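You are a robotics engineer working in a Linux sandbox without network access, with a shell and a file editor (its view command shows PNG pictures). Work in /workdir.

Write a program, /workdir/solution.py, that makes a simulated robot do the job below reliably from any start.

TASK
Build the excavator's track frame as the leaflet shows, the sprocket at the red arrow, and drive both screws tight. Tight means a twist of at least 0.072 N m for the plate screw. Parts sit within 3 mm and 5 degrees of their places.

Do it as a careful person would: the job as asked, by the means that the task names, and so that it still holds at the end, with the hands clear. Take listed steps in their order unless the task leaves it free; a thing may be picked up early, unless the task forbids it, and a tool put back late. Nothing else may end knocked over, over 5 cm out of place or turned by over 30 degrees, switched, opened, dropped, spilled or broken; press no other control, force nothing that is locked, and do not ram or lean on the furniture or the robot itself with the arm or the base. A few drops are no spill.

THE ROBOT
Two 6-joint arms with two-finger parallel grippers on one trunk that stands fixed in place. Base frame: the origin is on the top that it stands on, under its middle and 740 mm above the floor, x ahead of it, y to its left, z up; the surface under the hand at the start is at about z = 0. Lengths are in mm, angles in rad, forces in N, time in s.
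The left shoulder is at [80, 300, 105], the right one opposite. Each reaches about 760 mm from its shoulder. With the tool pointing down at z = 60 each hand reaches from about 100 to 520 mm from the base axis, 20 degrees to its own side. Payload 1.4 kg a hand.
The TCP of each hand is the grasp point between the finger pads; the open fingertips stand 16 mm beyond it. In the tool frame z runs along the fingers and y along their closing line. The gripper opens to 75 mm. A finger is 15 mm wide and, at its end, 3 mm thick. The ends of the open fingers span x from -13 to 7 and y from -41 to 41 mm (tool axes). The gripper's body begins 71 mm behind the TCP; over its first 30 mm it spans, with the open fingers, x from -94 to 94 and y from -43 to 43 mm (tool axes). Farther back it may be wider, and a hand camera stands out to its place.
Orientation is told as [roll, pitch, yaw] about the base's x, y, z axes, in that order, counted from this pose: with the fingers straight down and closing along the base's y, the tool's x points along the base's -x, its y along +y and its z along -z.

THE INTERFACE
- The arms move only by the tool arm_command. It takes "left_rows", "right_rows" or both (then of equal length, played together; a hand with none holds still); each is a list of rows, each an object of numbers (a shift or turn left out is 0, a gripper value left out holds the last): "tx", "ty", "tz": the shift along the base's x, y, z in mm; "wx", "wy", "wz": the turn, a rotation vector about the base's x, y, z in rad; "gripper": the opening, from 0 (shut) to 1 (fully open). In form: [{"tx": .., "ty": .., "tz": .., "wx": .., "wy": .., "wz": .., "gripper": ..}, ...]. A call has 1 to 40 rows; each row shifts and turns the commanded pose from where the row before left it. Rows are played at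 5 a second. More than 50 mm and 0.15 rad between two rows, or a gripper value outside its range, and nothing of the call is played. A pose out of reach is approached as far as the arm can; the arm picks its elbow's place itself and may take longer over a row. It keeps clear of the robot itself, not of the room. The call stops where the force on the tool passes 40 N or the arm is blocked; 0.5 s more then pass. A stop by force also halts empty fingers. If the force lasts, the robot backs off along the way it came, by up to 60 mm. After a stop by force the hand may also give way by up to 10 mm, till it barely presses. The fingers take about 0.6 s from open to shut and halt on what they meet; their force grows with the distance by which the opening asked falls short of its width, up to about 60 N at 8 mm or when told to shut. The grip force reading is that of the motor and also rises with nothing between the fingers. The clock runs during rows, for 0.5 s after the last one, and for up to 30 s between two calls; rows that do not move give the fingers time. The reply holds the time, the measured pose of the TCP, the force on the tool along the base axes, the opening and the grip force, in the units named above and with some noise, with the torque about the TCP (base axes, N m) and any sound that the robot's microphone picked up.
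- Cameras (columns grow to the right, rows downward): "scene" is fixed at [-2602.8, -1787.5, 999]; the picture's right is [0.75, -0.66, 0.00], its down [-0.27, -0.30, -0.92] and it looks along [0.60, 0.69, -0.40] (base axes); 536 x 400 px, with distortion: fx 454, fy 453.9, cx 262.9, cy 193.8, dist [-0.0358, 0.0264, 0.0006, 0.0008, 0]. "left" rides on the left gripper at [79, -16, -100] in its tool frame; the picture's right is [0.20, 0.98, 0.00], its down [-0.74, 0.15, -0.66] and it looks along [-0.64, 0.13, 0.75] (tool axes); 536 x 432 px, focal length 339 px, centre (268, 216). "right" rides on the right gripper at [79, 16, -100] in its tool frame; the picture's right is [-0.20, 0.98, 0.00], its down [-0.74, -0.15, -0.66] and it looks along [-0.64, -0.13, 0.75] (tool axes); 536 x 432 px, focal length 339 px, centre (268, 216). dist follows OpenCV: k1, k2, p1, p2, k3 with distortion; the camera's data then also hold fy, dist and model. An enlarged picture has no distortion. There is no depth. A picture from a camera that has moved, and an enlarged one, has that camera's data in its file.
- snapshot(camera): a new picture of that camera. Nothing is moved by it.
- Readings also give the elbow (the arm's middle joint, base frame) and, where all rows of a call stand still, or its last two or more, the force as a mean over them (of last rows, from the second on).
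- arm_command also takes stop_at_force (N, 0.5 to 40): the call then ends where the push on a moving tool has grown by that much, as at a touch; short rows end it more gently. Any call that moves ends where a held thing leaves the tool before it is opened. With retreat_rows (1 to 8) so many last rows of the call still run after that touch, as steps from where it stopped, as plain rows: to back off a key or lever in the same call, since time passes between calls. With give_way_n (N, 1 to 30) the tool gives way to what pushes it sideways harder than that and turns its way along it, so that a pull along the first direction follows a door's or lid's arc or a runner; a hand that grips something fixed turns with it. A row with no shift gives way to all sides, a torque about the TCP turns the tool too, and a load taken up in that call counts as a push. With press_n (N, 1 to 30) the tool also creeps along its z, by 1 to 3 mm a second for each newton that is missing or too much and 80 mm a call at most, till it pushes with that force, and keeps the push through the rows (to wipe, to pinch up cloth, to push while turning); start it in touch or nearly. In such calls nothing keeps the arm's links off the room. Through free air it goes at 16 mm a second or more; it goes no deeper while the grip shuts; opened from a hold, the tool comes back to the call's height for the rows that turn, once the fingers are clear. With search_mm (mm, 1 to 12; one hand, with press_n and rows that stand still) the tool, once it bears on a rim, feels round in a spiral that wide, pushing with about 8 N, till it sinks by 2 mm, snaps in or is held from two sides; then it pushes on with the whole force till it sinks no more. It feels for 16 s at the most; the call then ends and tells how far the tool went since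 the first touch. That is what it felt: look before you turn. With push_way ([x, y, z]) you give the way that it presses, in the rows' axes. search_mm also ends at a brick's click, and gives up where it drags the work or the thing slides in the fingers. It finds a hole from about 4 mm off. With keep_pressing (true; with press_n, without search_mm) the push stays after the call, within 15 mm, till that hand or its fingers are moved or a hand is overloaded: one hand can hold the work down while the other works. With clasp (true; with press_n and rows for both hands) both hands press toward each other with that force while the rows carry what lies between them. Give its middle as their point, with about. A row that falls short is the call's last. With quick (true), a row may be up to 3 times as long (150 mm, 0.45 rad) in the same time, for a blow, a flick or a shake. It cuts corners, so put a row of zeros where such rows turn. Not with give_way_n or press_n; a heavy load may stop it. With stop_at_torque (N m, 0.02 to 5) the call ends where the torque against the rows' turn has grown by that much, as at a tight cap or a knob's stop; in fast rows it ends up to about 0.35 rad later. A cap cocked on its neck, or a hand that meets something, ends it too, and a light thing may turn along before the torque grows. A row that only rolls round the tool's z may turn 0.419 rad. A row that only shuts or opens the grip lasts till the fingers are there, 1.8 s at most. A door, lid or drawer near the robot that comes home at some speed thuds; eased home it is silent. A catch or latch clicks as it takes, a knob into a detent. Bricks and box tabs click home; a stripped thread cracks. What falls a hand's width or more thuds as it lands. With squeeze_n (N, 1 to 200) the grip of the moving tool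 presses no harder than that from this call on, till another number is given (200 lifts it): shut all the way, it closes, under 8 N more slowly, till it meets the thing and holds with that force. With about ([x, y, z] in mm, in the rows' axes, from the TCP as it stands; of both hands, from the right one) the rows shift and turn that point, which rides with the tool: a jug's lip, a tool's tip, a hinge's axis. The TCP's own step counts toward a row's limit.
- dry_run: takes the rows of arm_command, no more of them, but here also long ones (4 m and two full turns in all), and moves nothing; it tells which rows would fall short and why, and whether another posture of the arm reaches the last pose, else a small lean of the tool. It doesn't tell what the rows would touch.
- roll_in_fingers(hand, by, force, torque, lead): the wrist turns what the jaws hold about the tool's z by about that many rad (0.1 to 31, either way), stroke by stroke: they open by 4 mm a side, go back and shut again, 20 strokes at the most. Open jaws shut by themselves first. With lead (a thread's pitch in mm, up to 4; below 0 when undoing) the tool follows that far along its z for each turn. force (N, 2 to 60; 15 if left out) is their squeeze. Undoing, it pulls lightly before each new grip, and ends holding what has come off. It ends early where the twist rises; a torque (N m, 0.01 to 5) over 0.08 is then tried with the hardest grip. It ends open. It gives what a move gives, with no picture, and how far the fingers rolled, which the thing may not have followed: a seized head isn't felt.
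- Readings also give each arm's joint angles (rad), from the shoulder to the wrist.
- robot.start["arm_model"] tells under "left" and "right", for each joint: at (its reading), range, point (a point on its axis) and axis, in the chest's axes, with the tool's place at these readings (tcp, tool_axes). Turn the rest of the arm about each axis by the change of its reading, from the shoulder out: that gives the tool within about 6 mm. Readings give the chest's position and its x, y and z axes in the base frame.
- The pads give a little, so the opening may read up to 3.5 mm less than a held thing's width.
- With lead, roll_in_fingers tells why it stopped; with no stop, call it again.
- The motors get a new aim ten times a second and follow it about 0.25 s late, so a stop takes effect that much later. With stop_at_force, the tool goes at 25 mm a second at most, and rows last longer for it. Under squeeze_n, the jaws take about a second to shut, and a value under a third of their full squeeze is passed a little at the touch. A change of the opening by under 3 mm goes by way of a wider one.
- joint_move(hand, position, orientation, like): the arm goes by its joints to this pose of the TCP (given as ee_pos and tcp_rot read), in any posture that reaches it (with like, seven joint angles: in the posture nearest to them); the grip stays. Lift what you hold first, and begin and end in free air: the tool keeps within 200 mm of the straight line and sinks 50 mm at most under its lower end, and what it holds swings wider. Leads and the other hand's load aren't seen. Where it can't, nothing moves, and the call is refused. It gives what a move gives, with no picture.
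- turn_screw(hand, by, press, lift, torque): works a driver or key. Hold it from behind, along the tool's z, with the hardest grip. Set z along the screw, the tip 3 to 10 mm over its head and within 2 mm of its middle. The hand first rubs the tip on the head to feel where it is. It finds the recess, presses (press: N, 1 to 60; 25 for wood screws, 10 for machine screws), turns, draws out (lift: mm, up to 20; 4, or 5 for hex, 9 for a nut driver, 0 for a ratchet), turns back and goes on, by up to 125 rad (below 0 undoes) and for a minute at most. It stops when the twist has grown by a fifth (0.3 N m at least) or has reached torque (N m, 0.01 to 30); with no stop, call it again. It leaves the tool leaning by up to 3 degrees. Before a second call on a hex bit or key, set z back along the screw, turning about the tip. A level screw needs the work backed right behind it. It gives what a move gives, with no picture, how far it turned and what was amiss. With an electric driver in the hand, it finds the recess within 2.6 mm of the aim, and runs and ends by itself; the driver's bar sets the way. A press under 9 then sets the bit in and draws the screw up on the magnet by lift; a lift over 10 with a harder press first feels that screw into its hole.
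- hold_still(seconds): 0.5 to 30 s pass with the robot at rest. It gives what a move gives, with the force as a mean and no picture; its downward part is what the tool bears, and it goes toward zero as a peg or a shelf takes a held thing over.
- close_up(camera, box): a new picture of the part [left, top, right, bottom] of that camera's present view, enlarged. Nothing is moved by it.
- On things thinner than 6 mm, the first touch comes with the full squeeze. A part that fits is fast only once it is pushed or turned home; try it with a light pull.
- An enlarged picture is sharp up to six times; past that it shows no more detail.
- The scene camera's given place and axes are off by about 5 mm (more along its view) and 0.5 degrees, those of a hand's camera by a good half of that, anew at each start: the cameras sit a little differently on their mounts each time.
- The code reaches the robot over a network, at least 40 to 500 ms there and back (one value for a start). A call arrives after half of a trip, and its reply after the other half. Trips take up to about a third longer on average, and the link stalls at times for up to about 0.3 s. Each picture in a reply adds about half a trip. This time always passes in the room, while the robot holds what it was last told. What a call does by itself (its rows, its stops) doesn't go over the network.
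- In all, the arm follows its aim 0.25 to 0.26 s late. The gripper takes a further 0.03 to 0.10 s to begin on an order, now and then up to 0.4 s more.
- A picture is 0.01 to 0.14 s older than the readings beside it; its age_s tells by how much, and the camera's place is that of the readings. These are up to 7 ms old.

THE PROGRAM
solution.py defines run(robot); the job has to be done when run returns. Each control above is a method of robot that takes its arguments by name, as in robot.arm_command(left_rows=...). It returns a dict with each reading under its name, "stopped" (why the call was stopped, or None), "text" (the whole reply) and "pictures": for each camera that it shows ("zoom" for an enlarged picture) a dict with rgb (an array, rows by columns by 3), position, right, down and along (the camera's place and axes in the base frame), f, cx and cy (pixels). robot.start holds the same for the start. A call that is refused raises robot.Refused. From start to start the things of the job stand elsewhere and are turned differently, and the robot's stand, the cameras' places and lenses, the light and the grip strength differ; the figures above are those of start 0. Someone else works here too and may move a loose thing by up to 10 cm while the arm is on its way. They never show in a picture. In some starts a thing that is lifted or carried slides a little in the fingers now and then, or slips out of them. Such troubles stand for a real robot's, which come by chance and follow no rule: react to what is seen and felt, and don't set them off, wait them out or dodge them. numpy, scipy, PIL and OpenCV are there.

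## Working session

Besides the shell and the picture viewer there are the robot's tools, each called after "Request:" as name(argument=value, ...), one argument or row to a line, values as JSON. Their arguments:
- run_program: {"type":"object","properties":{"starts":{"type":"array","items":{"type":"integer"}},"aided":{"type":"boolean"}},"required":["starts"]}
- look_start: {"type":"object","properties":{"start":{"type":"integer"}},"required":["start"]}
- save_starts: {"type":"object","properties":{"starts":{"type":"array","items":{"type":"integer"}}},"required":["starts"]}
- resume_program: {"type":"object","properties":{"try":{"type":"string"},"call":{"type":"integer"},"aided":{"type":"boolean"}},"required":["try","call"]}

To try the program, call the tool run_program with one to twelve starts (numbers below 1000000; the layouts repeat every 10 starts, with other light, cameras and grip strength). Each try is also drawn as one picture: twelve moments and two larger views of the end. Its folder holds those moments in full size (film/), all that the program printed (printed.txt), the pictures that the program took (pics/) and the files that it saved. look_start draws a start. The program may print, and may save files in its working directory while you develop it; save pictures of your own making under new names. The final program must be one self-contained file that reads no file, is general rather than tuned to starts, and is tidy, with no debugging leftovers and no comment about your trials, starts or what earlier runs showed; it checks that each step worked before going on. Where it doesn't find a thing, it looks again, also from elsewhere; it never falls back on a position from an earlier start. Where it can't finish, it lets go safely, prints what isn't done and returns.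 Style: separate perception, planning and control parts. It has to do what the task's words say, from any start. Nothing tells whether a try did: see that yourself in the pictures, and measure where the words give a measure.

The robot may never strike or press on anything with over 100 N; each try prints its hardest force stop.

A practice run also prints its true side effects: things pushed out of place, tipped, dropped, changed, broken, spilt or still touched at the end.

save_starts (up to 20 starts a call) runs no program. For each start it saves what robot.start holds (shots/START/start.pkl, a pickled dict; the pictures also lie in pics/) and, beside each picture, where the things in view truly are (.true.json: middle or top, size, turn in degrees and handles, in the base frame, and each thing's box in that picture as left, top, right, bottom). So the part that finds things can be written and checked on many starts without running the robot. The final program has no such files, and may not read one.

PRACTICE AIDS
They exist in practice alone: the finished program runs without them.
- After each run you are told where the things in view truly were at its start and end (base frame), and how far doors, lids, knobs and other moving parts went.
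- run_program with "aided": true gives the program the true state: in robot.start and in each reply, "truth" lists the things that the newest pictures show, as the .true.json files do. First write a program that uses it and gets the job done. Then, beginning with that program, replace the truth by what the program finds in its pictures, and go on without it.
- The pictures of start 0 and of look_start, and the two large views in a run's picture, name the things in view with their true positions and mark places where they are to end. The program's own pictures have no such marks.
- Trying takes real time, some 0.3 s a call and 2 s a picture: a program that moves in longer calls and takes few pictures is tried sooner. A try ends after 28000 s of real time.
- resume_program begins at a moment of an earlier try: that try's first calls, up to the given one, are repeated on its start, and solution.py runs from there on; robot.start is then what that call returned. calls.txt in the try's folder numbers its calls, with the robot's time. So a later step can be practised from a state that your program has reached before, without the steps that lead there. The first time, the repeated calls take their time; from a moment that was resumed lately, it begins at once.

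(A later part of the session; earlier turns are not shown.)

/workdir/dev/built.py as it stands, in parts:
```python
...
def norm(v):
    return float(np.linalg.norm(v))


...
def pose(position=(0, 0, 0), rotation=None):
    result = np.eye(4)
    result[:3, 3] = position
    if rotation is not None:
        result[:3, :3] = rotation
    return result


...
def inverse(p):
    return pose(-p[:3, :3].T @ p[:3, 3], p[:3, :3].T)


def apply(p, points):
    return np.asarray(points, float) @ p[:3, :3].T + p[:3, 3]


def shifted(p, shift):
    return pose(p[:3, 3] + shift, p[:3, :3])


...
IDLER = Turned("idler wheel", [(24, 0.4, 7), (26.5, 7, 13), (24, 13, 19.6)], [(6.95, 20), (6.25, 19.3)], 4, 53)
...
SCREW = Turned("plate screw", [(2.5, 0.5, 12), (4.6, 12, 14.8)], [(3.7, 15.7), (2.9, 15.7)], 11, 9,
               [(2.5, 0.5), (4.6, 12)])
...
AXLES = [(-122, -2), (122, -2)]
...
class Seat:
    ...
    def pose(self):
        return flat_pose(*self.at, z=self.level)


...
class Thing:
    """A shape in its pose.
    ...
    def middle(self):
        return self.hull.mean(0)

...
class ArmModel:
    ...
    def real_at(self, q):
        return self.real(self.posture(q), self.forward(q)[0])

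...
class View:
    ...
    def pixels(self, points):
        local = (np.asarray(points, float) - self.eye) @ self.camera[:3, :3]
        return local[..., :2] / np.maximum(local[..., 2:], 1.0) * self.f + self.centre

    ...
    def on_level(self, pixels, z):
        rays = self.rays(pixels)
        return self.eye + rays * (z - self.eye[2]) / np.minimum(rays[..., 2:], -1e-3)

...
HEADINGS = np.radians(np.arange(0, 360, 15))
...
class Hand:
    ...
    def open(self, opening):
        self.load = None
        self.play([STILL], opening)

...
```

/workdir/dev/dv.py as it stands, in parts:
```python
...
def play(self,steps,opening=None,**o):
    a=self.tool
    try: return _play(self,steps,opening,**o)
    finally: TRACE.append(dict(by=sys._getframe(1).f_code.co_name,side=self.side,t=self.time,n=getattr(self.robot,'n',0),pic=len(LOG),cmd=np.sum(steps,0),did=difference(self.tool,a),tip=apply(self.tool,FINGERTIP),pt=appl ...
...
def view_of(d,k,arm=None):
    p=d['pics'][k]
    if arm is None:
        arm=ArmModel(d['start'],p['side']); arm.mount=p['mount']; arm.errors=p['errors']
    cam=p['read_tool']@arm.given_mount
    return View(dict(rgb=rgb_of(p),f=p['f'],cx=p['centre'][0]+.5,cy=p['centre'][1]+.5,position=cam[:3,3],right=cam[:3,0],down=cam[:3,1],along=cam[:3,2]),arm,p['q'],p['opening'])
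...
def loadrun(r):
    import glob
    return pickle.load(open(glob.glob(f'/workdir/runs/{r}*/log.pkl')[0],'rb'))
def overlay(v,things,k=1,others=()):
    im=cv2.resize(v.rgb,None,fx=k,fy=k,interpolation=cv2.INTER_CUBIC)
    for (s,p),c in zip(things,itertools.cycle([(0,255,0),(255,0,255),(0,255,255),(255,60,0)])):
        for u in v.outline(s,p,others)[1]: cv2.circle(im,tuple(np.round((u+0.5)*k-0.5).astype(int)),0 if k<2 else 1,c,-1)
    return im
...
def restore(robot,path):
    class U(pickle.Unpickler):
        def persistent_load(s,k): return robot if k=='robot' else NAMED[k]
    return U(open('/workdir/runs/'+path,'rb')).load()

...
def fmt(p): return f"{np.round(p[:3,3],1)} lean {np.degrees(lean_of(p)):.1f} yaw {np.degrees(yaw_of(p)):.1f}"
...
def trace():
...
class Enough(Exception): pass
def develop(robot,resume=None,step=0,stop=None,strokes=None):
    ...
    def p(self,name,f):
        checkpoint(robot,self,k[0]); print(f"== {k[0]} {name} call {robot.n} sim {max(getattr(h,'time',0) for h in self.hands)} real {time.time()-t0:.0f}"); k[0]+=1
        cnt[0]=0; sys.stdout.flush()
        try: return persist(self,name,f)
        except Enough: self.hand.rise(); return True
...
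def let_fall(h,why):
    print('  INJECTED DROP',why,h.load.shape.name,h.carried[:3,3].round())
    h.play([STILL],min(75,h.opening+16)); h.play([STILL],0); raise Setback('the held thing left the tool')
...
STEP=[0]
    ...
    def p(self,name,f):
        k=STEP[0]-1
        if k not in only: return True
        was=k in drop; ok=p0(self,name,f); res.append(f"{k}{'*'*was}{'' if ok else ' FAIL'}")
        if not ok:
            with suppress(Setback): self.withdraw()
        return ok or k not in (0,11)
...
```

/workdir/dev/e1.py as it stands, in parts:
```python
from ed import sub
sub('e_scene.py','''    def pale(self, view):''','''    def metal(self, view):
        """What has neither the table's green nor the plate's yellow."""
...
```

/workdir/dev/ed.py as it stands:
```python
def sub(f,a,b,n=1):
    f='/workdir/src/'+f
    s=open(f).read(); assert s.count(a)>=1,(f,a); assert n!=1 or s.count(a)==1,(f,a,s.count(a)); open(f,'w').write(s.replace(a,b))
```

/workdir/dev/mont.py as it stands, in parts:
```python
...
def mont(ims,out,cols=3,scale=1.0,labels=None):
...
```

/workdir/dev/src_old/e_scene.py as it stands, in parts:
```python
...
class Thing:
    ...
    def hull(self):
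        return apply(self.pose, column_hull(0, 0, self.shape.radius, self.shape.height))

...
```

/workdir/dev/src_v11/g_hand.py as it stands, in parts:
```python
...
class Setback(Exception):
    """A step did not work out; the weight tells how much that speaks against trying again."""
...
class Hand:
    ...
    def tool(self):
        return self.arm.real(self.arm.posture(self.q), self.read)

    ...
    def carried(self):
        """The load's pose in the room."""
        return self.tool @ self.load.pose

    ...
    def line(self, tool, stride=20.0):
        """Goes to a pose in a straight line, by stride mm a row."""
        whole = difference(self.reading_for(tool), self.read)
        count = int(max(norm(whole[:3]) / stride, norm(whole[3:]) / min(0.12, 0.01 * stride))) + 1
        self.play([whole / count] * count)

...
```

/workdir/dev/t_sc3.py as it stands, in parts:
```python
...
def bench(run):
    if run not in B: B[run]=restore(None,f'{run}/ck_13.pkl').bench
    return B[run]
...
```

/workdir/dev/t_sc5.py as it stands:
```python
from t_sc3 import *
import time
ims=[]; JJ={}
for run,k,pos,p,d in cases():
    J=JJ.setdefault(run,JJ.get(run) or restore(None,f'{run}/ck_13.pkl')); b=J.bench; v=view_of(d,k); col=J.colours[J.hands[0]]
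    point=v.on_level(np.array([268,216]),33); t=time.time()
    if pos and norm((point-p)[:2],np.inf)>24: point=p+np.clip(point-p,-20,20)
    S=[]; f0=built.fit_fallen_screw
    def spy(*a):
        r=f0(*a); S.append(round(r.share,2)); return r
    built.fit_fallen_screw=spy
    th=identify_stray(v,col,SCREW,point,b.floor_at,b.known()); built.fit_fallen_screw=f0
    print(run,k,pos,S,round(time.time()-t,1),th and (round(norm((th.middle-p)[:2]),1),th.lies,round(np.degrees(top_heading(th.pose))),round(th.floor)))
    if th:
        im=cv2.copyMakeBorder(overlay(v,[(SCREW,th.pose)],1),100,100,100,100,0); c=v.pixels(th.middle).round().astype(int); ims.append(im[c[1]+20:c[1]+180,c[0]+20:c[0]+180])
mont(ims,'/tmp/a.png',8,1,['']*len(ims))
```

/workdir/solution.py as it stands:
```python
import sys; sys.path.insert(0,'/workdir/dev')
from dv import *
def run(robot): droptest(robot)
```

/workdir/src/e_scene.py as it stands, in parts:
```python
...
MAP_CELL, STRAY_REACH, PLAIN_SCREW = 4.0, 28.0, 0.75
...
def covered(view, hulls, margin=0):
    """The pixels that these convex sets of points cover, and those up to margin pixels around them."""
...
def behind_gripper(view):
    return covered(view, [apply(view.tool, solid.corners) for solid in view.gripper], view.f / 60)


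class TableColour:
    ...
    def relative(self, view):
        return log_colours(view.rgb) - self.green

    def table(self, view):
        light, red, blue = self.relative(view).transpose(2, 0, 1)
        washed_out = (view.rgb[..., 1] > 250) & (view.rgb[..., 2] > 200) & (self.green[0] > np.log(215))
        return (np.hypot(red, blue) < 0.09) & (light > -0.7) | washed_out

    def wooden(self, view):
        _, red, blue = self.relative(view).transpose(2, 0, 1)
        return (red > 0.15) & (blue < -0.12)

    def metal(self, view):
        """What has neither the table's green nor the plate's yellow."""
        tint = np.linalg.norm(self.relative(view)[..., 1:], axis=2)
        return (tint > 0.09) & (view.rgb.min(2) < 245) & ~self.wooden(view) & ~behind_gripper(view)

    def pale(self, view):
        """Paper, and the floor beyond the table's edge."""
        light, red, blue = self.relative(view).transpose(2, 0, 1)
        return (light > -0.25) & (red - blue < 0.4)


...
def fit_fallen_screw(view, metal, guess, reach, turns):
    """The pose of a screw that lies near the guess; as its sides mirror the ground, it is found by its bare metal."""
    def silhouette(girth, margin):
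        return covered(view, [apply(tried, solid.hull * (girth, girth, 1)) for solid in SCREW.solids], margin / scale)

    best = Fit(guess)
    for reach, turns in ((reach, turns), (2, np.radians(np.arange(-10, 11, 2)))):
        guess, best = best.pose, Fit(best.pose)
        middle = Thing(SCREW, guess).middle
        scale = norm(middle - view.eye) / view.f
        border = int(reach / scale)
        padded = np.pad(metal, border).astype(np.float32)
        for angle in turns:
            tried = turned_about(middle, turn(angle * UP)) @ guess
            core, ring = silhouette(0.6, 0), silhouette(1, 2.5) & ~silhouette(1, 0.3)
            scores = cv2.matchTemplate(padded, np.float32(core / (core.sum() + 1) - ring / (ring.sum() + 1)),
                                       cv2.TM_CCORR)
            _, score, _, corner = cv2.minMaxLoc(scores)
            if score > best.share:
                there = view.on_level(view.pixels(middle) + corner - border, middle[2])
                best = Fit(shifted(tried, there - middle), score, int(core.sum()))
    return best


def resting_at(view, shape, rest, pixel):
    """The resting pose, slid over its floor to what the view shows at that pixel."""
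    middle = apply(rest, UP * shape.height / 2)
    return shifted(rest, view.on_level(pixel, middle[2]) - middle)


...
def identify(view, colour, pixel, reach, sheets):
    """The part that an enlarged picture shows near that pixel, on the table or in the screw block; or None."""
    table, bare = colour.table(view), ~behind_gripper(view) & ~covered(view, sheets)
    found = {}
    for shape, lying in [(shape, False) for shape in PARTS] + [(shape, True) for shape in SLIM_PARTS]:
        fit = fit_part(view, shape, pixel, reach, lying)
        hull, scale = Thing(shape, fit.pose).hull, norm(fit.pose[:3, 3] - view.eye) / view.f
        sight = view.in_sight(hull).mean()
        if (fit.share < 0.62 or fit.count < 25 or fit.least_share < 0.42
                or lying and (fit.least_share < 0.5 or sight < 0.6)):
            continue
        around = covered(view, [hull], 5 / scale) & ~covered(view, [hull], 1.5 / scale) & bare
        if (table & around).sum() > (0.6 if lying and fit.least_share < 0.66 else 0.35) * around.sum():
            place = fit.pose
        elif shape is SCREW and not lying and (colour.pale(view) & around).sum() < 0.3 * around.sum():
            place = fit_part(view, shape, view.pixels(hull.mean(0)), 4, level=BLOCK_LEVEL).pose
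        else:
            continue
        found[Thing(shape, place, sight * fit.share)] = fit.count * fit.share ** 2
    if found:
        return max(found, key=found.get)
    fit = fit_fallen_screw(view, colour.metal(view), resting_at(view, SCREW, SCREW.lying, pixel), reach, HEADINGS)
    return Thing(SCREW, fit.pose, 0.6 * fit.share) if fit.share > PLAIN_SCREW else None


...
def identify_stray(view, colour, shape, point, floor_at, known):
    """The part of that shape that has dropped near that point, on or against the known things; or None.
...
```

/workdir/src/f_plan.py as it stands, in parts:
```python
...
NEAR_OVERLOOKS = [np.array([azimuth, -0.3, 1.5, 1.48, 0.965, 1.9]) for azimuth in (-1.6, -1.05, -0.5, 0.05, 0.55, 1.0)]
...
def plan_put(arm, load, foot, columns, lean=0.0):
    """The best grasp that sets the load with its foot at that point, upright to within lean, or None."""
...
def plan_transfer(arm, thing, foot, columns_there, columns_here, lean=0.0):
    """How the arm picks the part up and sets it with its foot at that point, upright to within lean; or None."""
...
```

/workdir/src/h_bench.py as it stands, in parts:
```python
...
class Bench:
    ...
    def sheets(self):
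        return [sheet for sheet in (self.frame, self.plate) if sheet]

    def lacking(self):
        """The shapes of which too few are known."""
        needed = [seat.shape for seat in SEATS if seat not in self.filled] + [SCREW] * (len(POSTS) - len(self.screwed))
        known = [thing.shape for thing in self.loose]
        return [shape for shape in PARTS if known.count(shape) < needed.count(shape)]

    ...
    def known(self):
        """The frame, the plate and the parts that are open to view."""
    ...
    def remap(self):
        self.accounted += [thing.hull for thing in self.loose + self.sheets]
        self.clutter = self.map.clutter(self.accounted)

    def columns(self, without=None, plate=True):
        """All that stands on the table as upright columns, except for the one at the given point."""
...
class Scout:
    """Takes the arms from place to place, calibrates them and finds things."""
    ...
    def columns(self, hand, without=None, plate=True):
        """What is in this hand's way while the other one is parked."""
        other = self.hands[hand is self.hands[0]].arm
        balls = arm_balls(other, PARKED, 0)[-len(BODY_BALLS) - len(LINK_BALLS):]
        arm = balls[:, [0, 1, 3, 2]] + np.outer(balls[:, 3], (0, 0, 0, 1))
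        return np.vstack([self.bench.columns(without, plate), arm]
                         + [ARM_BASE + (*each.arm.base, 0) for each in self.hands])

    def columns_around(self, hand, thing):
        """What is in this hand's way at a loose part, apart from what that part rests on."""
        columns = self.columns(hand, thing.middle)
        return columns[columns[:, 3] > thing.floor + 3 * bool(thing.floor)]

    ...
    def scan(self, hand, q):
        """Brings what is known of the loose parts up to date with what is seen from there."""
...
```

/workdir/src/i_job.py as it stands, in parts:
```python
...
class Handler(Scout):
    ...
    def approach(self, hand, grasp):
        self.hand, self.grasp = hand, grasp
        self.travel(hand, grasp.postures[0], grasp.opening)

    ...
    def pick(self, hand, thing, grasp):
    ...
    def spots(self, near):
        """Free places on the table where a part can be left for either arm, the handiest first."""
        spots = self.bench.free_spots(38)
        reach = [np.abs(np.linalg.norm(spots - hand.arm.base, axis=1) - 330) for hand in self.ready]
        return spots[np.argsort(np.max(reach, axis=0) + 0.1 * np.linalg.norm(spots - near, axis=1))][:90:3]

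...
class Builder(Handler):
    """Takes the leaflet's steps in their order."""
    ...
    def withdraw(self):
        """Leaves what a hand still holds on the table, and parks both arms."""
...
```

View /tmp/a.png

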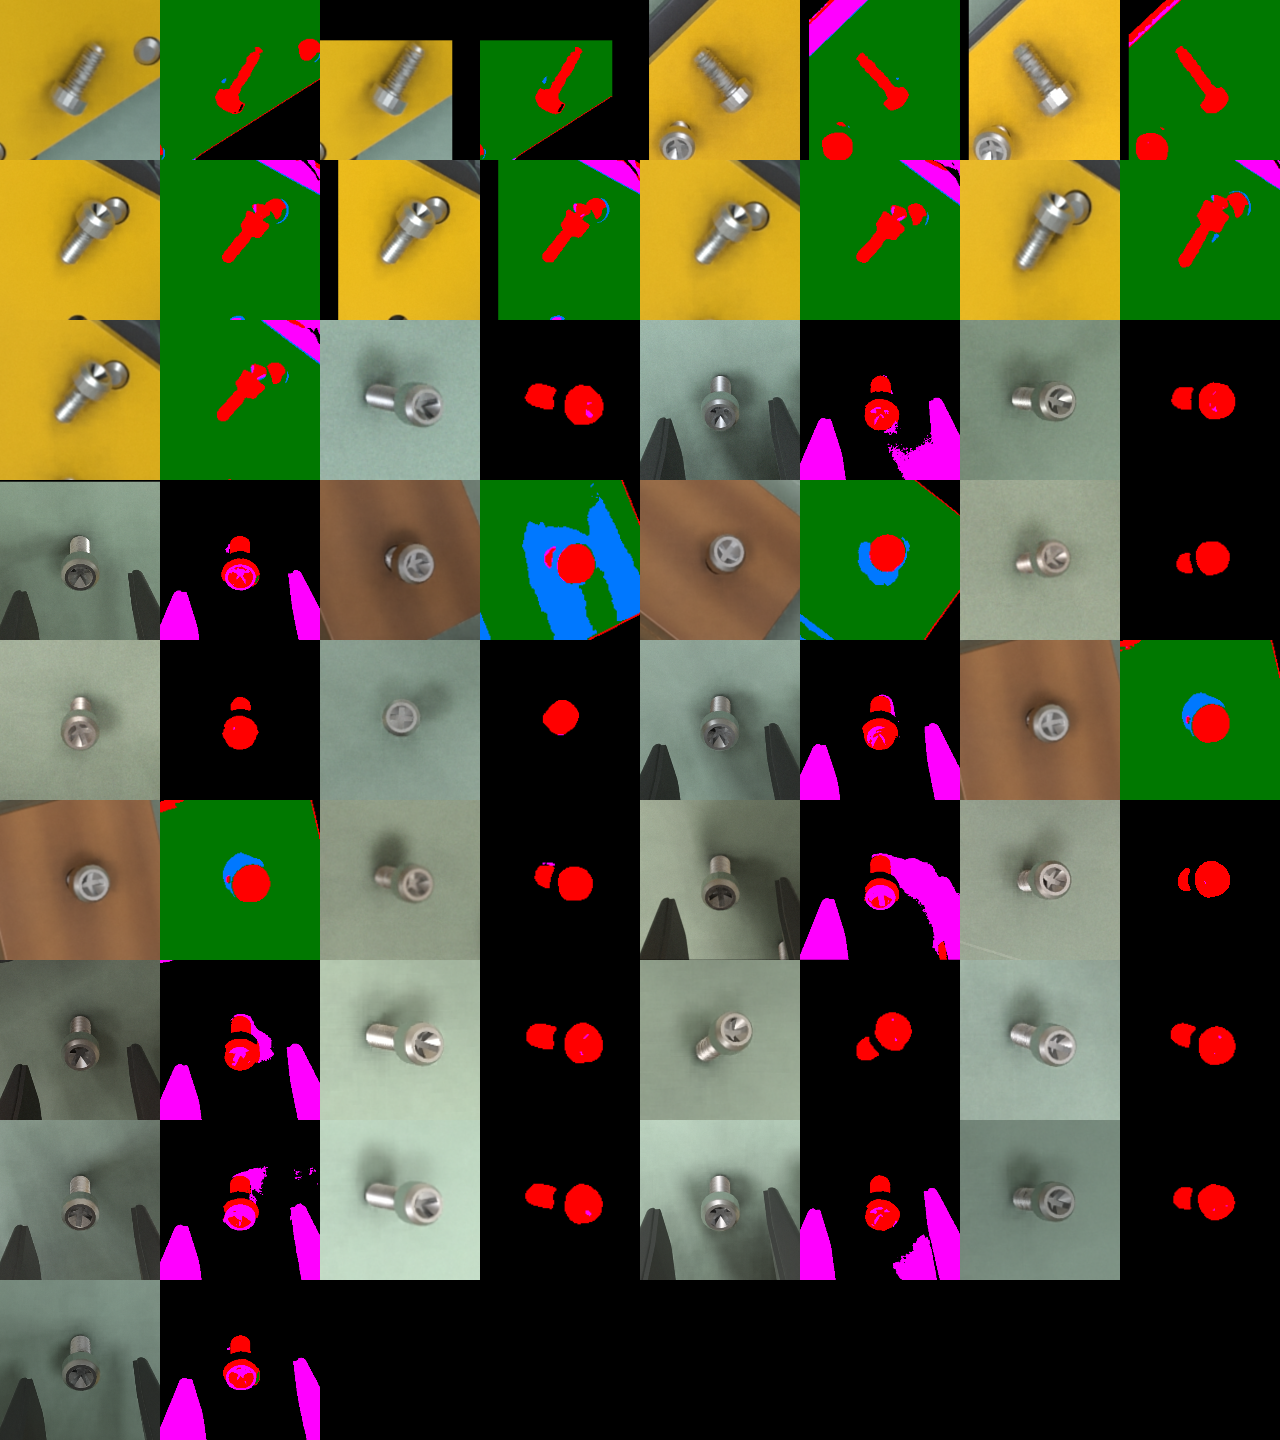

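```bash
cd /workdir/dev; sed -i 's/norm((point-p)\[:2\],np.inf)>24/np.abs(point-p)[:2].max()>24/' t_sc5.py; python t_sc5.py | awk '{printf "%s | ", $0; if (NR%2==0) print ""}'
```

```text
052_start3 292 False [0.64, 0.48] 1.1 None | 052_start3 295 False [0.62, 0.56] 1.0 None | 
052_start3 296 False [0.56, 0.42] 1.0 None | 052_start3 298 False [0.75, 0.82] 0.9 (104.7, True, 176, 33) | 
052_start3 299 False [0.69, 0.83] 1.0 (104.8, True, 180, 33) | 052_start3 300 False [0.62, 0.54] 0.9 None | 
052_start3 302 False [0.63, 0.55] 1.0 None | 052_start3 413 True [0.83, 0.9] 1.0 (0.2, True, 15, 33) | 
052_start3 414 True [0.85, 0.89] 0.9 (0.2, True, 19, 33) | 052_start3 415 True [0.9, 0.83] 1.2 (0.1, True, 17, 33) | 
052_start3 416 True [0.84, 0.91] 1.1 (0.3, True, 17, 33) | 052_start3 419 True [0.83, 0.88] 0.9 (0.3, True, 19, 33) | 
052_start3 423 False [0.56, 0.49] 1.0 None | 052_start3 425 False [0.63, 0.49] 1.1 None | 
052_start3 427 False [0.66, 0.5] 1.1 None | 052_start3 429 False [0.67, 0.62] 1.1 None | 
052_start3 430 False [0.63, 0.57] 1.1 None | 052_start3 431 False [0.56, 0.4] 0.9 None | 
052_start3 433 False [0.74, 0.8] 0.9 (104.6, True, -175, 33) | 052_start6 404 True [0.64, 0.81] 1.0 (0.5, True, 71, 33) | 
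052_start6 406 True [0.85, 0.82] 1.0 (0.5, True, 67, 33) | 052_start6 408 False [0.39, 0.36] 1.0 None | 
052_start6 410 True [0.83, 0.83] 1.0 None | 052_start6 412 False [0.84, 0.82] 1.2 None | 
052_start6 414 False [0.42, 0.6] 1.1 None | 052_start6 415 False [0.0] 0.5 None | 
052_start6 416 False [0.61, 0.67] 1.0 None | 052_start6 418 False [0.72, 0.87] 1.0 (86.6, True, 167, 33) | 
052_start6 419 False [0.75, 0.88] 1.0 (86.6, True, 170, 33) | 052_start6 421 False [0.56, 0.55] 1.0 None | 
052_start6 422 False [0.61, 0.54] 1.0 None | 052_start6 424 False [0.51, 0.52] 1.1 None | 
052_start6 425 False [0.69, 0.53] 1.1 None | 052_start6 427 False [0.34, 0.52] 1.1 None | 
052_start6 634 False [0.25] 0.6 None | 052_start6 635 False [0.0] 0.5 None | 
052_start6 653 True [0.72, 0.74] 0.9 None | 052_start6 655 True [0.73, 0.75] 1.1 (0.4, True, 69, 33) | 
052_start6 658 True [0.65, 0.82] 0.9 (0.2, True, 69, 33) | 052_start6 660 True [0.92, 0.9] 0.9 (0.6, True, 69, 33) | 
052_start10 708 True [0.8, 0.84] 1.1 None | 052_start10 709 True [0.76, 0.79] 1.0 None | 
052_start10 710 True [0.76, 0.77] 1.0 None | 052_start10 712 True [0.77, 0.79] 1.2 None | 
052_start10 714 False [0.18, 0.13] 1.1 None | 052_start10 716 True [0.44, 0.76] 1.0 (1.5, True, 171, 34) | 
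052_start10 719 False [0.29, 0.22] 1.1 None | 052_start10 722 False [0.6, 0.61] 1.3 None | 
052_start10 724 False [0.27, 0.2] 1.2 None | 052_start10 725 False [0.74, 0.81] 1.2 (78.3, True, -110, 34) | 
052_start10 728 False [0.56, 0.73] 1.2 None | 052_start10 729 False [0.4, 0.24] 1.1 None | 
052_start10 731 False [0.8, 0.87] 0.9 (78.3, True, -99, 34) | 052_start10 732 False [0.86, 0.74] 0.9 None | 
052_start10 734 False [0.78, 0.8] 1.0 (109.6, True, -69, 34) | 052_start10 736 False [0.63, 0.7] 0.9 None | 
052_start10 738 False [0.61, 0.54] 1.1 None | 052_start10 861 True [0.83, 0.74] 0.8 None | 
052_start10 863 False [0.05, 0.04] 1.0 None | 052_start10 864 False [0.72, 0.81] 1.0 (78.6, True, -110, 34) | 
052_start10 868 True [0.82, 0.74] 1.0 None | 052_start10 869 True [0.73, 0.77] 1.1 None | 
052_start10 870 True [0.73, 0.78] 0.9 None | 052_start10 1006 True [0.83, 0.75] 0.9 None | 
052_start10 1012 True [0.79, 0.77] 0.9 None | 052_start10 1013 True [0.86, 0.77] 1.0 None | 
052_start10 1014 True [0.73, 0.76] 0.9 None | 
```

View /tmp/a.png

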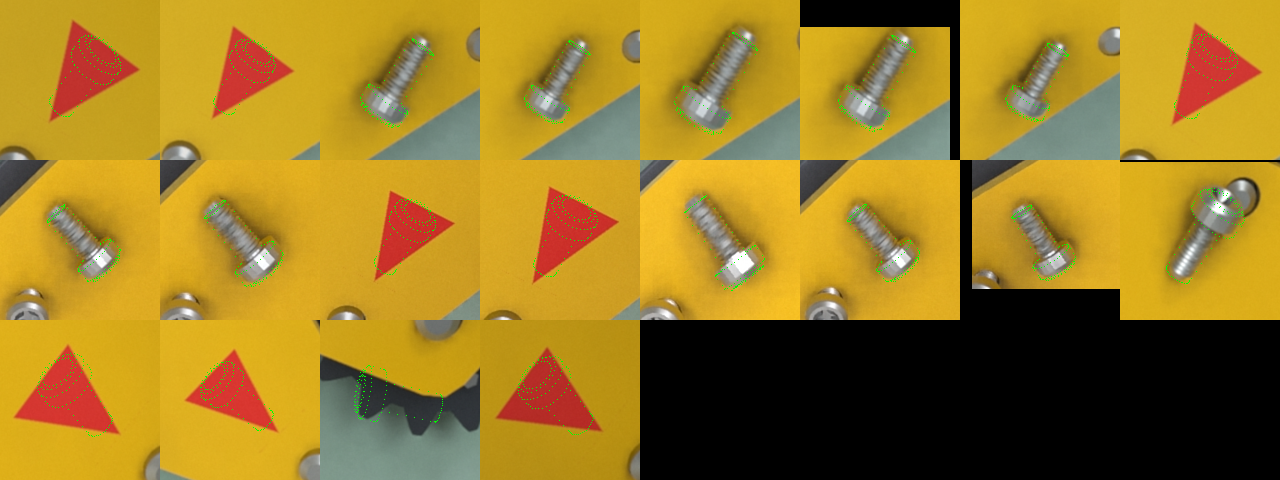

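```bash
cd /workdir/dev; cat > e2.py <<'E'
from ed import sub
sub('e_scene.py','''        """What has neither the table's green nor the plate's yellow."""
        tint = np.linalg.norm(self.relative(view)[..., 1:], axis=2)
        return (tint > 0.09) & (view.rgb.min(2) < 245) & ~self.wooden(view) & ~behind_gripper(view)
''','''        """What is light grey."""
        light, red, _ = self.relative(view).transpose(2, 0, 1)
        return (light > -0.7) & (red < 0.45) & ~self.table(view) & ~self.wooden(view) & ~behind_gripper(view)
''')
E
python e2.py; python build.py;  python t_sc5.py | awk '{printf "%s | ", $0; if (NR%2==0) print ""}'
```

```text
052_start3 292 False [0.44, 0.33] 1.4 None | 052_start3 295 False [0.62, 0.56] 1.2 None | 
052_start3 296 False [0.56, 0.1] 1.0 None | 052_start3 298 False [0.45, 0.35] 1.1 None | 
052_start3 299 False [0.27, 0.21] 1.0 None | 052_start3 300 False [0.62, 0.54] 1.2 None | 
052_start3 302 False [0.63, 0.55] 1.1 None | 052_start3 413 True [0.83, 0.9] 1.1 (0.2, True, 15, 33) | 
052_start3 414 True [0.85, 0.89] 1.1 (0.2, True, 19, 33) | 052_start3 415 True [0.9, 0.83] 1.2 (0.1, True, 17, 33) | 
052_start3 416 True [0.84, 0.91] 0.9 (0.3, True, 17, 33) | 052_start3 419 True [0.83, 0.88] 1.1 (0.3, True, 19, 33) | 
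052_start3 423 False [0.56, 0.4] 1.0 None | 052_start3 425 False [0.45, 0.34] 1.1 None | 
052_start3 427 False [0.44, 0.34] 1.2 None | 052_start3 429 False [0.48, 0.31] 1.1 None | 
052_start3 430 False [0.63, 0.57] 1.0 None | 052_start3 431 False [0.56, 0.09] 1.1 None | 
052_start3 433 False [0.46, 0.36] 1.2 None | 052_start6 404 True [0.84, 0.87] 1.1 (0.5, True, 71, 33) | 
052_start6 406 True [0.92, 0.88] 0.9 (0.5, True, 67, 33) | 052_start6 408 False [0.39, 0.31] 0.9 None | 
052_start6 410 True [0.85, 0.89] 1.0 (0.1, True, 68, 33) | 052_start6 412 False [0.18, 0.22] 1.2 None | 
052_start6 414 False [0.17, 0.17] 1.2 None | 052_start6 415 False [0.0] 0.6 None | 
052_start6 416 False [0.28, 0.23] 1.1 None | 052_start6 418 False [0.3, 0.23] 1.1 None | 
052_start6 419 False [0.43, 0.34] 1.2 None | 052_start6 421 False [0.56, 0.55] 1.2 None | 
052_start6 422 False [0.61, 0.54] 1.2 None | 052_start6 424 False [0.54, 0.55] 1.1 None | 
052_start6 425 False [0.63, 0.55] 1.1 None | 052_start6 427 False [0.08, 0.56] 1.1 None | 
052_start6 634 False [0.25] 0.6 None | 052_start6 635 False [0.0] 0.6 None | 
052_start6 653 True [0.9, 0.91] 1.1 (0.7, True, 70, 33) | 052_start6 655 True [0.92, 0.9] 1.2 (0.4, True, 69, 33) | 
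052_start6 658 True [0.86, 0.88] 1.0 (0.2, True, 69, 33) | 052_start6 660 True [0.92, 0.9] 0.9 (0.6, True, 69, 33) | 
052_start10 708 True [0.92, 0.81] 1.2 (1.2, True, 171, 34) | 052_start10 709 True [0.71, 0.79] 1.1 (1.7, True, 173, 34) | 
052_start10 710 True [0.92, 0.81] 1.0 (1.5, True, 170, 34) | 052_start10 712 True [0.93, 0.81] 1.4 (0.7, True, 172, 34) | 
052_start10 714 False [0.06, 0.05] 1.1 None | 052_start10 716 True [0.46, 0.81] 1.1 (2.0, True, 171, 34) | 
052_start10 719 False [0.25, 0.22] 1.1 None | 052_start10 722 False [0.54, 0.49] 1.3 None | 
052_start10 724 False [0.27, 0.21] 1.2 None | 052_start10 725 False [0.26, 0.2] 1.0 None | 
052_start10 728 False [0.77, 0.85] 1.0 None | 052_start10 729 False [0.4, 0.24] 1.1 None | 
052_start10 731 False [0.46, 0.49] 1.1 None | 052_start10 732 False [0.64, 0.56] 1.0 None | 
052_start10 734 False [0.63, 0.55] 0.9 None | 052_start10 736 False [0.63, 0.5] 0.9 None | 
052_start10 738 False [0.61, 0.54] 1.0 None | 052_start10 861 True [0.89, 0.8] 1.0 (1.3, True, 171, 34) | 
052_start10 863 False [0.05, 0.04] 1.1 None | 052_start10 864 False [0.27, 0.21] 1.0 None | 
052_start10 868 True [0.93, 0.81] 1.1 (0.9, True, 172, 34) | 052_start10 869 True [0.92, 0.79] 1.0 (1.6, True, 171, 34) | 
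052_start10 870 True [0.68, 0.82] 0.9 (0.8, True, 173, 34) | 052_start10 1006 True [0.89, 0.81] 0.9 (1.0, True, 171, 34) | 
052_start10 1012 True [0.92, 0.8] 1.0 (1.3, True, 172, 34) | 052_start10 1013 True [0.93, 0.78] 1.0 (2.2, True, 171, 34) | 
052_start10 1014 True [0.65, 0.8] 0.9 (1.0, True, 173, 34) | 
```

```bash
cd /workdir/dev; cat > t_sc6.py <<'E'
from dv import *; from mont import mont
import re
ims=[];S=[];labs=[]
for n in range(51,63):
    run=f'051_start{n}'; d=loadrun(run); J=restore(None,f'{run}/ck_14.pkl' if n not in(53,59) else f'{run}/ck_1.pkl')
    T=open(f'/workdir/runs/{run}/trace.txt').read()
    for m in list(re.finditer(r'\[(\d+)\] +identify (none at|plate screw) \[([^\]]*)\]',T))[:26]:
        k=int(m[1]); h=J.hands[d['pics'][k]['side']=='left']
        if h not in J.colours: continue
        v=view_of(d,k); p=np.array(m[3].split(),float); p[2]=10
        f=fit_fallen_screw(v,J.colours[h].metal(v),resting_at(v,SCREW,SCREW.lying,v.pixels(p)),16,HEADINGS[::1])
        S.append((m[2][:4],round(f.share,2)))
        if f.share>0.68:
            im=cv2.copyMakeBorder(overlay(v,[(SCREW,f.pose)],1),100,100,100,100,0); c=v.pixels(Thing(SCREW,f.pose).middle).round().astype(int); ims.append(im[c[1]+20:c[1]+180,c[0]+20:c[0]+180]); labs.append(f'{n} {m[2][:4]} {f.share:.2f}')
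for kind in('none','plat'): print(kind,sorted([s for k,s in S if k==kind])[::-1][:30],sum(k==kind for k,s in S))
mont(ims,'/tmp/a.png',8,1,labs)
E
python t_sc6.py &
cat > t_as2.py <<'E'
from dv import *; from mont import mont
import time
ims=[]
for run,step,shape,ks,true_ in (('052_start9',4,IDLER,(90,97,100),(246,-33,31)),('052_start7',4,IDLER,(386,387,391),(240,-312,29))):
    d=loadrun(run); J=restore(None,f'{run}/ck_{step}.pkl'); b=J.bench; h=J.hands[0]; h.arm.leeway=lambda *a:12.
    for k in ks:
        v=view_of(d,k); t=time.time(); p=v.on_level(np.array([268,216]),5)
        th=identify_stray(v,J.colours[h],shape,p,b.floor_at,b.known())
        print(run,k,p.round(),round(time.time()-t,1),th and (fmt(th.pose),round(th.evidence,2),th.floor,th.middle.round()))
        ims.append(overlay(v,[(shape,th.pose)] if th else [],1))
        if th:
            foot=apply(b.frame.pose,(*AXLES[1],8)); b.loose=[t for t in b.loose if t.shape is not shape]
            for f,lean in ((foot,0),(J.spots(foot)[0],0.3)):
                w=plan_transfer(h.arm,th,f,J.columns_around(h,th),J.columns(h,f),lean); print('   ',w and (round(w.merit),round(w.pick.gap),round(w.pick.merit)))
mont(ims,'/tmp/b.png',3,0.7,['']*len(ims))
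E
python t_as2.py; wait
```

```text
052_start9 90 [217. -27.   5.] 0.8 ('[251.8 -40.1  26.2] lean 63.5 yaw 135.0', 0.83, np.float64(5.523805999279566), array([246., -33.,  31.]))
    None
    None
052_start9 97 [240. -32.   5.] 0.8 ('[252.3 -40.8  26.2] lean 63.5 yaw 135.0', 0.88, np.float64(5.523805999279566), array([247., -34.,  31.]))
    None
    None
052_start9 100 [262. -27.   5.] 0.7 ('[252.6 -41.2  25.8] lean 63.4 yaw 135.0', 0.87, np.float64(5.523805999279566), array([247., -34.,  30.]))
    None
    None
052_start7 386 [ 264. -329.    5.] 0.8 None
052_start7 387 [ 280. -287.    5.] 0.9 None
052_start7 391 [ 221. -313.    5.] 0.9 ('[ 236.  -305.6   21.8] lean 45.1 yaw -60.0', 0.97, np.float64(5.663601381451545), array([ 239., -312.,   29.]))
    (-3, 0, -9)
    (-2, 0, -9)
none [0.93, 0.89, 0.81, 0.8, 0.74, 0.7, 0.7, 0.7, 0.69, 0.69, 0.69, 0.69, 0.69, 0.68, 0.68, 0.68, 0.68, 0.68, 0.68, 0.67, 0.67, 0.67, 0.67, 0.67, 0.66, 0.66, 0.65, 0.64, 0.64, 0.64] 219
plat [0.82, 0.82, 0.82, 0.81, 0.78, 0.76, 0.76, 0.76, 0.76, 0.75, 0.74, 0.72, 0.68, 0.66, 0.66, 0.66, 0.66, 0.65, 0.65, 0.65, 0.65, 0.65, 0.65, 0.65, 0.64, 0.64, 0.64, 0.64, 0.64, 0.64] 47
```

View /tmp/a.png

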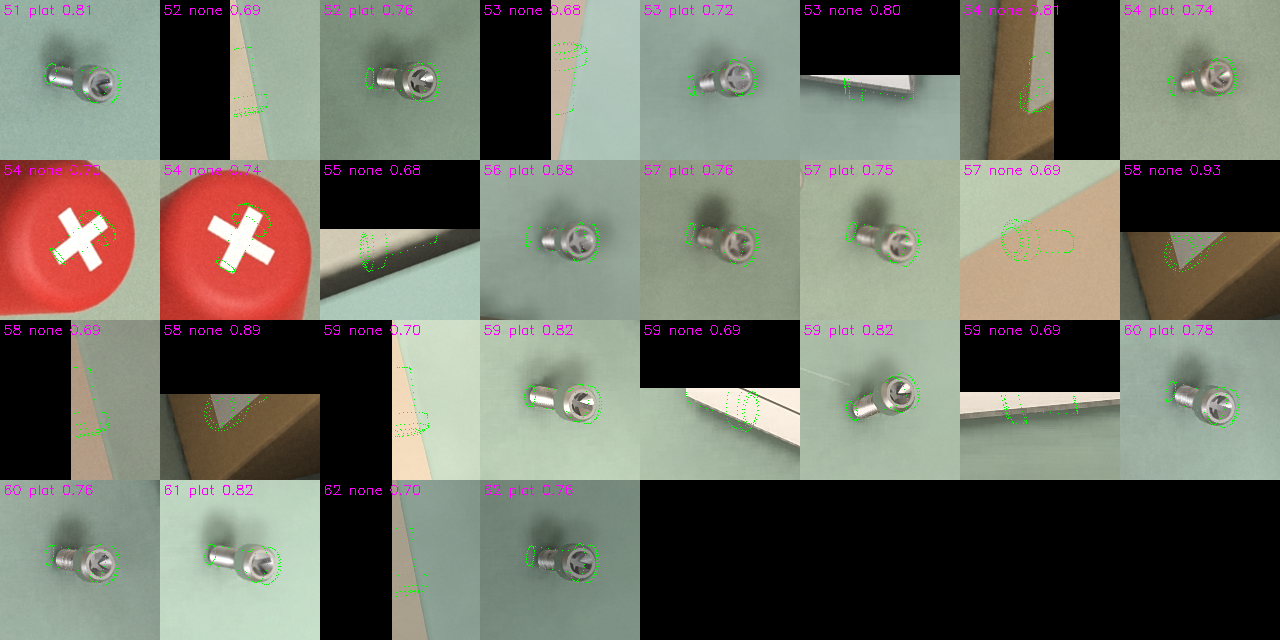

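View /tmp/b.png

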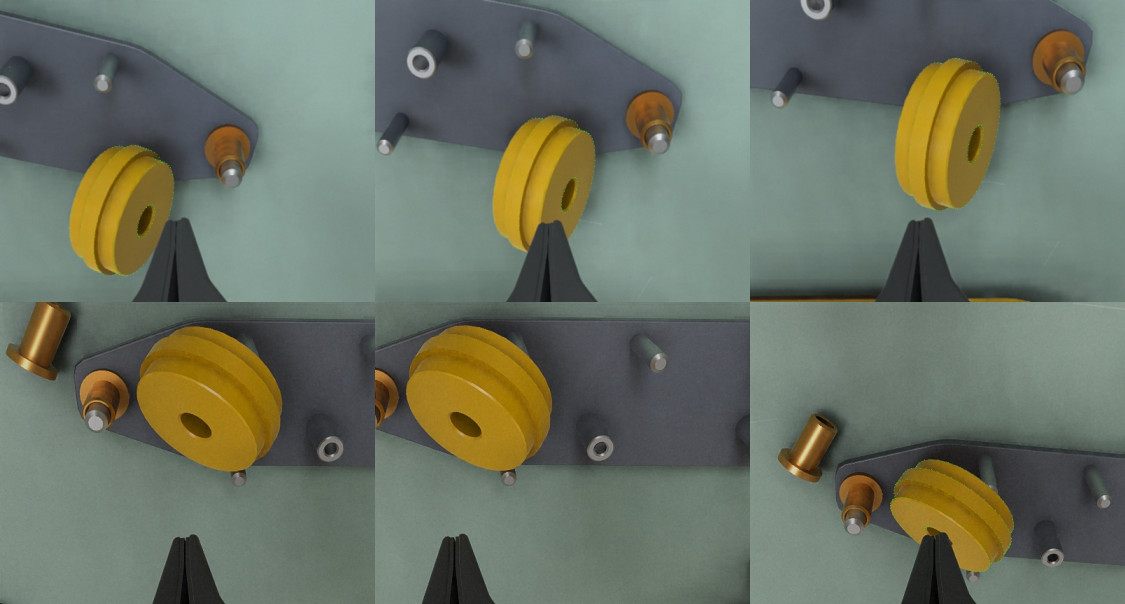

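```bash
cd /workdir/dev; cat > e3.py <<'E'
from ed import sub
sub('e_scene.py','np.pad(metal, border).astype','np.pad(metal, border, constant_values=True).astype')
sub('e_scene.py','''    table, bare = colour.table(view), ~behind_gripper(view) & ~covered(view, sheets)
    found = {}
''','''    def share_around(mask, hull):
        scale = norm(hull.mean(0) - view.eye) / view.f
        around = covered(view, [hull], 5 / scale) & ~covered(view, [hull], 1.5 / scale) & bare
        return (mask & around).sum() / (around.sum() + 1)

    table, bare = colour.table(view), ~behind_gripper(view) & ~covered(view, sheets)
    found = {}
''')
sub('e_scene.py','''        hull, scale = Thing(shape, fit.pose).hull, norm(fit.pose[:3, 3] - view.eye) / view.f
''','''        hull = Thing(shape, fit.pose).hull
''')
sub('e_scene.py','''        around = covered(view, [hull], 5 / scale) & ~covered(view, [hull], 1.5 / scale) & bare
        if (table & around).sum() > (0.6 if lying and fit.least_share < 0.66 else 0.35) * around.sum():
''','''        if share_around(table, hull) > (0.6 if lying and fit.least_share < 0.66 else 0.35):
''')
sub('e_scene.py','''(colour.pale(view) & around).sum() < 0.3 * around.sum():''','''share_around(colour.pale(view), hull) < 0.3:''')
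sub('e_scene.py','''    return Thing(SCREW, fit.pose, 0.6 * fit.share) if fit.share > PLAIN_SCREW else None
''','''    screw = Thing(SCREW, fit.pose, 0.6 * fit.share)
    return screw if fit.share > PLAIN_SCREW and share_around(table, screw.hull) > 0.7 else None
''')
E
python e3.py; python build.py; sed -n '/^def identify(/,/^def leaning/p' ../src/e_scene.py
cat >> dv.py <<'E'
def droptest2(robot,resume=None,step=0,stop=14,wheels=True):
    """test faults: tipped wheels fall over the frame, tipped screws on the table and on the plate"""
    import io,contextlib,zlib
    r=np.random.default_rng(zlib.crc32(robot.start['pictures']['right']['rgb'].tobytes())); kind=int(r.integers(2))
    only=[0]+[3+kind]*wheels+[11,12,13]; drop={3+kind:'frame',12:'table',13:'plate'}
    if resume: drop={k:v for k,v in drop.items() if k>step}
    pending=[0]
    def falling(name):
        f=getattr(Builder,name)
        def g(self,hand,put,where):
            if STEP[0]-1 in drop:
                on=drop.pop(STEP[0]-1); sheet=self.bench.sheets[self.bench.plate_on]
                at=apply(inverse(sheet.pose),hand.carried[:3,3]); x=np.clip(at[0]+r.uniform(-50,50),-100,100)
                p=apply(sheet.pose,(x,r.uniform(-12,12),0))
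                if on=='table':
                    for p in self.spots(hand.carried[:3,3]):
                        if g2:=plan_put(hand.arm,hand.load,p,self.columns(hand)): self.approach(hand,g2); break
                else: hand.line(shifted(hand.tool,(p-hand.carried[:3,3])*(1,1,0)),15)
                ax=hand.tool[:3,1] if on=='frame' else hand.tool[:3,0]*r.choice([-1,1])
                with suppress(Setback):
                    hand.play([np.r_[0,0,-7*(on=='table'),0.11*ax]]*4)
                pending[0]=1; let_fall(hand,on)
            return f(self,hand,put,where)
        setattr(Builder,name,g)
    falling('slide_on'); falling('insert_screw')
    ts=Scout.take_stock
    def quick(self,shapes,near=None):
        if not pending[0]: return ts(self,shapes,near)
        pending[0]=0; h=self.hands[0]
        for q in sorted(NEAR_OVERLOOKS,key=lambda q:norm((h.arm.real_at(q)[:3,3]-near)[:2]))[:2]:
            if set(shapes)&set(self.bench.lacking()): self.scan(h,q)
        self.bench.remap()
    Scout.take_stock=quick
    built.PATIENCE=4
    p0=Builder.persist; res=[]; t0=time.time()
    def p(self,name,f):
        k=STEP[0]-1
        if k not in only: return True
        was=k in drop; ok=p0(self,name,f); res.append(f"{k}{'*'*was}{'' if ok else ' FAIL'}")
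        if not ok:
            with suppress(Setback): self.withdraw()
        return ok or k not in (0,11)
    Builder.persist=p
    rec=Builder.recover
    def limited(self):
        if time.time()-t0>1300: raise Setback('out of test time',weight=9)
        rec(self)
    Builder.recover=limited
    out=io.StringIO()
    try:
        with contextlib.redirect_stdout(out): develop(robot,resume,step,stop)
    finally:
        open('trace.txt','w').write(out.getvalue()); print(res)
E
cat ../src/g_hand.py | sed -n 1,140p
```

```text
def identify(view, colour, pixel, reach, sheets):
    """The part that an enlarged picture shows near that pixel, on the table or in the screw block; or None."""
    def share_around(mask, hull):
        scale = norm(hull.mean(0) - view.eye) / view.f
        around = covered(view, [hull], 5 / scale) & ~covered(view, [hull], 1.5 / scale) & bare
        return (mask & around).sum() / (around.sum() + 1)

    table, bare = colour.table(view), ~behind_gripper(view) & ~covered(view, sheets)
    found = {}
    for shape, lying in [(shape, False) for shape in PARTS] + [(shape, True) for shape in SLIM_PARTS]:
        fit = fit_part(view, shape, pixel, reach, lying)
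        hull = Thing(shape, fit.pose).hull
        sight = view.in_sight(hull).mean()
        if (fit.share < 0.62 or fit.count < 25 or fit.least_share < 0.42
                or lying and (fit.least_share < 0.5 or sight < 0.6)):
            continue
        if share_around(table, hull) > (0.6 if lying and fit.least_share < 0.66 else 0.35):
            place = fit.pose
        elif shape is SCREW and not lying and share_around(colour.pale(view), hull) < 0.3:
            place = fit_part(view, shape, view.pixels(hull.mean(0)), 4, level=BLOCK_LEVEL).pose
        else:
            continue
        found[Thing(shape, place, sight * fit.share)] = fit.count * fit.share ** 2
    if found:
        return max(found, key=found.get)
    fit = fit_fallen_screw(view, colour.metal(view), resting_at(view, SCREW, SCREW.lying, pixel), reach, HEADINGS)
    screw = Thing(SCREW, fit.pose, 0.6 * fit.share)
    return screw if fit.share > PLAIN_SCREW and share_around(table, screw.hull) > 0.7 else None


def leaning_poses(shape):
from f_plan import *
# ======================================================================================================
# Control: one hand
# ======================================================================================================

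ROW_KEYS = ("tx", "ty", "tz", "wx", "wy", "wz")
STILL = np.zeros(6)
SINK = np.array([0.0, 0.0, -1.0, 0.0, 0.0, 0.0])


class Setback(Exception):
    """A step did not work out; the weight tells how much that speaks against trying again."""

    def __init__(self, complaint, weight=1):
        super().__init__(complaint)
        self.weight = weight


def as_rows(steps):
    return [dict(zip(ROW_KEYS, map(float, step))) for step in steps]


def in_limits(steps):
    """The steps, each split evenly into rows that the robot accepts."""
    counts = [int(max(norm(step[:3]) / 49, norm(step[3:]) / 0.149)) + 1 for step in steps]
    return [step / count for step, count in zip(steps, counts) for _ in range(count)]


def steps_between(poses):
    return [difference(b, a) for a, b in zip(poses, poses[1:])]


def thinned(items, count):
    """At most so many of the items, evenly spread and ending with the last."""
    return items[::-1][::(len(items) - 1) // count + 1][::-1]


class Hand:
    """Moves one arm in the room's true coordinates, and takes its pictures.

    load is the thing between its fingers, with its pose in the tool's frame.
    """

    def __init__(self, robot, side):
        self.robot, self.side = robot, side
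        self.arm = ArmModel(robot.start, side, self.leeway)
        self.focal = robot.start["pictures"][side]["f"]
        self.load = None
        self.take(robot.start)
        self.arm.mount = camera_mount(View(robot.start["pictures"][side], self.arm, self.q, self.opening))

    def take(self, reply):
        self.q = read_joints(reply, self.side)
        self.read = read_tool(reply, self.side)
        self.opening = reply[self.side + "_opening"]
        self.push = reply[self.side + "_contact_force"][2]
        self.twist = reply[self.side + "_torque"][2]

    @property
    def tool(self):
        return self.arm.real(self.arm.posture(self.q), self.read)

    @property
    def point(self):
        """The point of the tool that is steered: the foot of its load, else its fingertips."""
        return self.load.pose[:3, 3] if self.load else FINGERTIP

    @property
    def carried(self):
        """The load's pose in the room."""
        return self.tool @ self.load.pose

    @property
    def holds(self):
        """Whether the fingers are as far apart as their load asks."""
        if not self.load:
            return False
        shape = self.load.shape
        return abs(self.opening - PLATE_WIDTH) < 5 if shape is PLATE else 2 < self.opening < 2 * shape.radius + 5

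    def play(self, steps, opening=None, **options):
        """Plays rows of shifts and turns; returns whether the stop on torque that was asked for came."""
        rows = as_rows(in_limits(steps))
        if opening is not None:
            rows[0]["gripper"] = float(np.clip(opening / FULL_OPENING, 0, 1))
        for first in range(0, len(rows), 40):
            try:
                reply = self.robot.arm_command(**{self.side + "_rows": rows[first:first + 40]}, **options)
            except self.robot.Refused as refusal:
                raise Setback(f"the {self.side} arm refused a move: {refusal}") from refusal
            self.take(reply)
            if reply["stopped"] and "stop_at_torque" in options and "torque" in reply["stopped"]:
                return True
            if reply["stopped"]:
                raise Setback(f"the {self.side} arm stopped: {reply['stopped']}")
        return False

    def readings_along(self, way):
        """The tool's readings, a row apart, on the way through these joint readings with all joints moving evenly."""
        readings = [self.read]
        for start, goal in zip([self.q] + way, way):
            steps = np.array(steps_between([self.arm.forward(q)[0] for q in np.linspace(start, goal, 9)]))
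            longest = np.maximum(np.linalg.norm(steps[:, :3], axis=1) / 40, np.linalg.norm(steps[:, 3:], axis=1) / 0.12)
            readings += [self.arm.forward(q)[0] for q in np.linspace(start, goal, int(8 * longest.max()) + 2)[1:]]
        return readings

    def short_of(self, readings):
        """For each of these readings of the tool, taken in turn, whether the robot would fall short of it."""
        try:
            reply = self.robot.dry_run(**{self.side + "_rows": as_rows(steps_between([self.read] + readings))})
        except self.robot.Refused:
            return np.ones(len(readings), bool)
        listed = re.search(r"fall short: row ([\d, ]+)", reply["text"])
        return np.isin(1 + np.arange(len(readings)),
                       [int(row) for row in re.findall(r"\d+", listed[1] if listed else "")])

    def would_pass(self, way):
        """Whether the robot, which keeps its arms off its own body, would go through these joint readings."""
        return not self.short_of(thinned(self.readings_along(way)[1:], 40)).any()

    def leeway(self, high, low):
        """The most of LEEWAYS by which the tool may stray between these joint readings; 0 if it can't go there."""
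        lead_in = self.readings_along([np.r_[q[0], TUCKED[1:5], q[5]] for q in (self.q, high)] + [high])
        top, bottom = self.arm.forward(high)[0], shifted(self.arm.forward(low)[0], -2 * UP)
        line = [top, nudged(top, difference(bottom, top) / 2), bottom]
        rings = [[shifted(middle, radius * heading(angle))
                  for middle in middles for angle in np.radians([0, 90, 180, 270])]
                 for radius, middles in zip(LEEWAYS[1:], (line[::-1], line))]
        short = self.short_of(thinned(lead_in[1:], 13) + line + rings[0] + rings[1])[-27:]
        return max((room for room, count in zip(LEEWAYS, (3, 15, 27)) if not short[:count].any()), default=0.0)

    def swing(self, way, opening=None):
        self.play(steps_between(self.readings_along(way)) + [STILL] * 2, opening)
        if np.abs(self.q - way[-1]).max() > 0.15:
            raise Setback(f"the {self.side} arm fell short of its goal")

    def reading_for(self, tool, near=None):
        q = self.arm.solve(tool, self.q if near is None else near, margin=-0.1)
        return self.arm.reading(self.arm.posture(self.q if q is None else q), tool)
```

```bash
cd /workdir; printf "import sys; sys.path.insert(0,'/workdir/dev')\nfrom dv import *\ndef run(robot): droptest2(robot)\n" > solution.py; python -c "import solution"
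```

```text
(no output)
```

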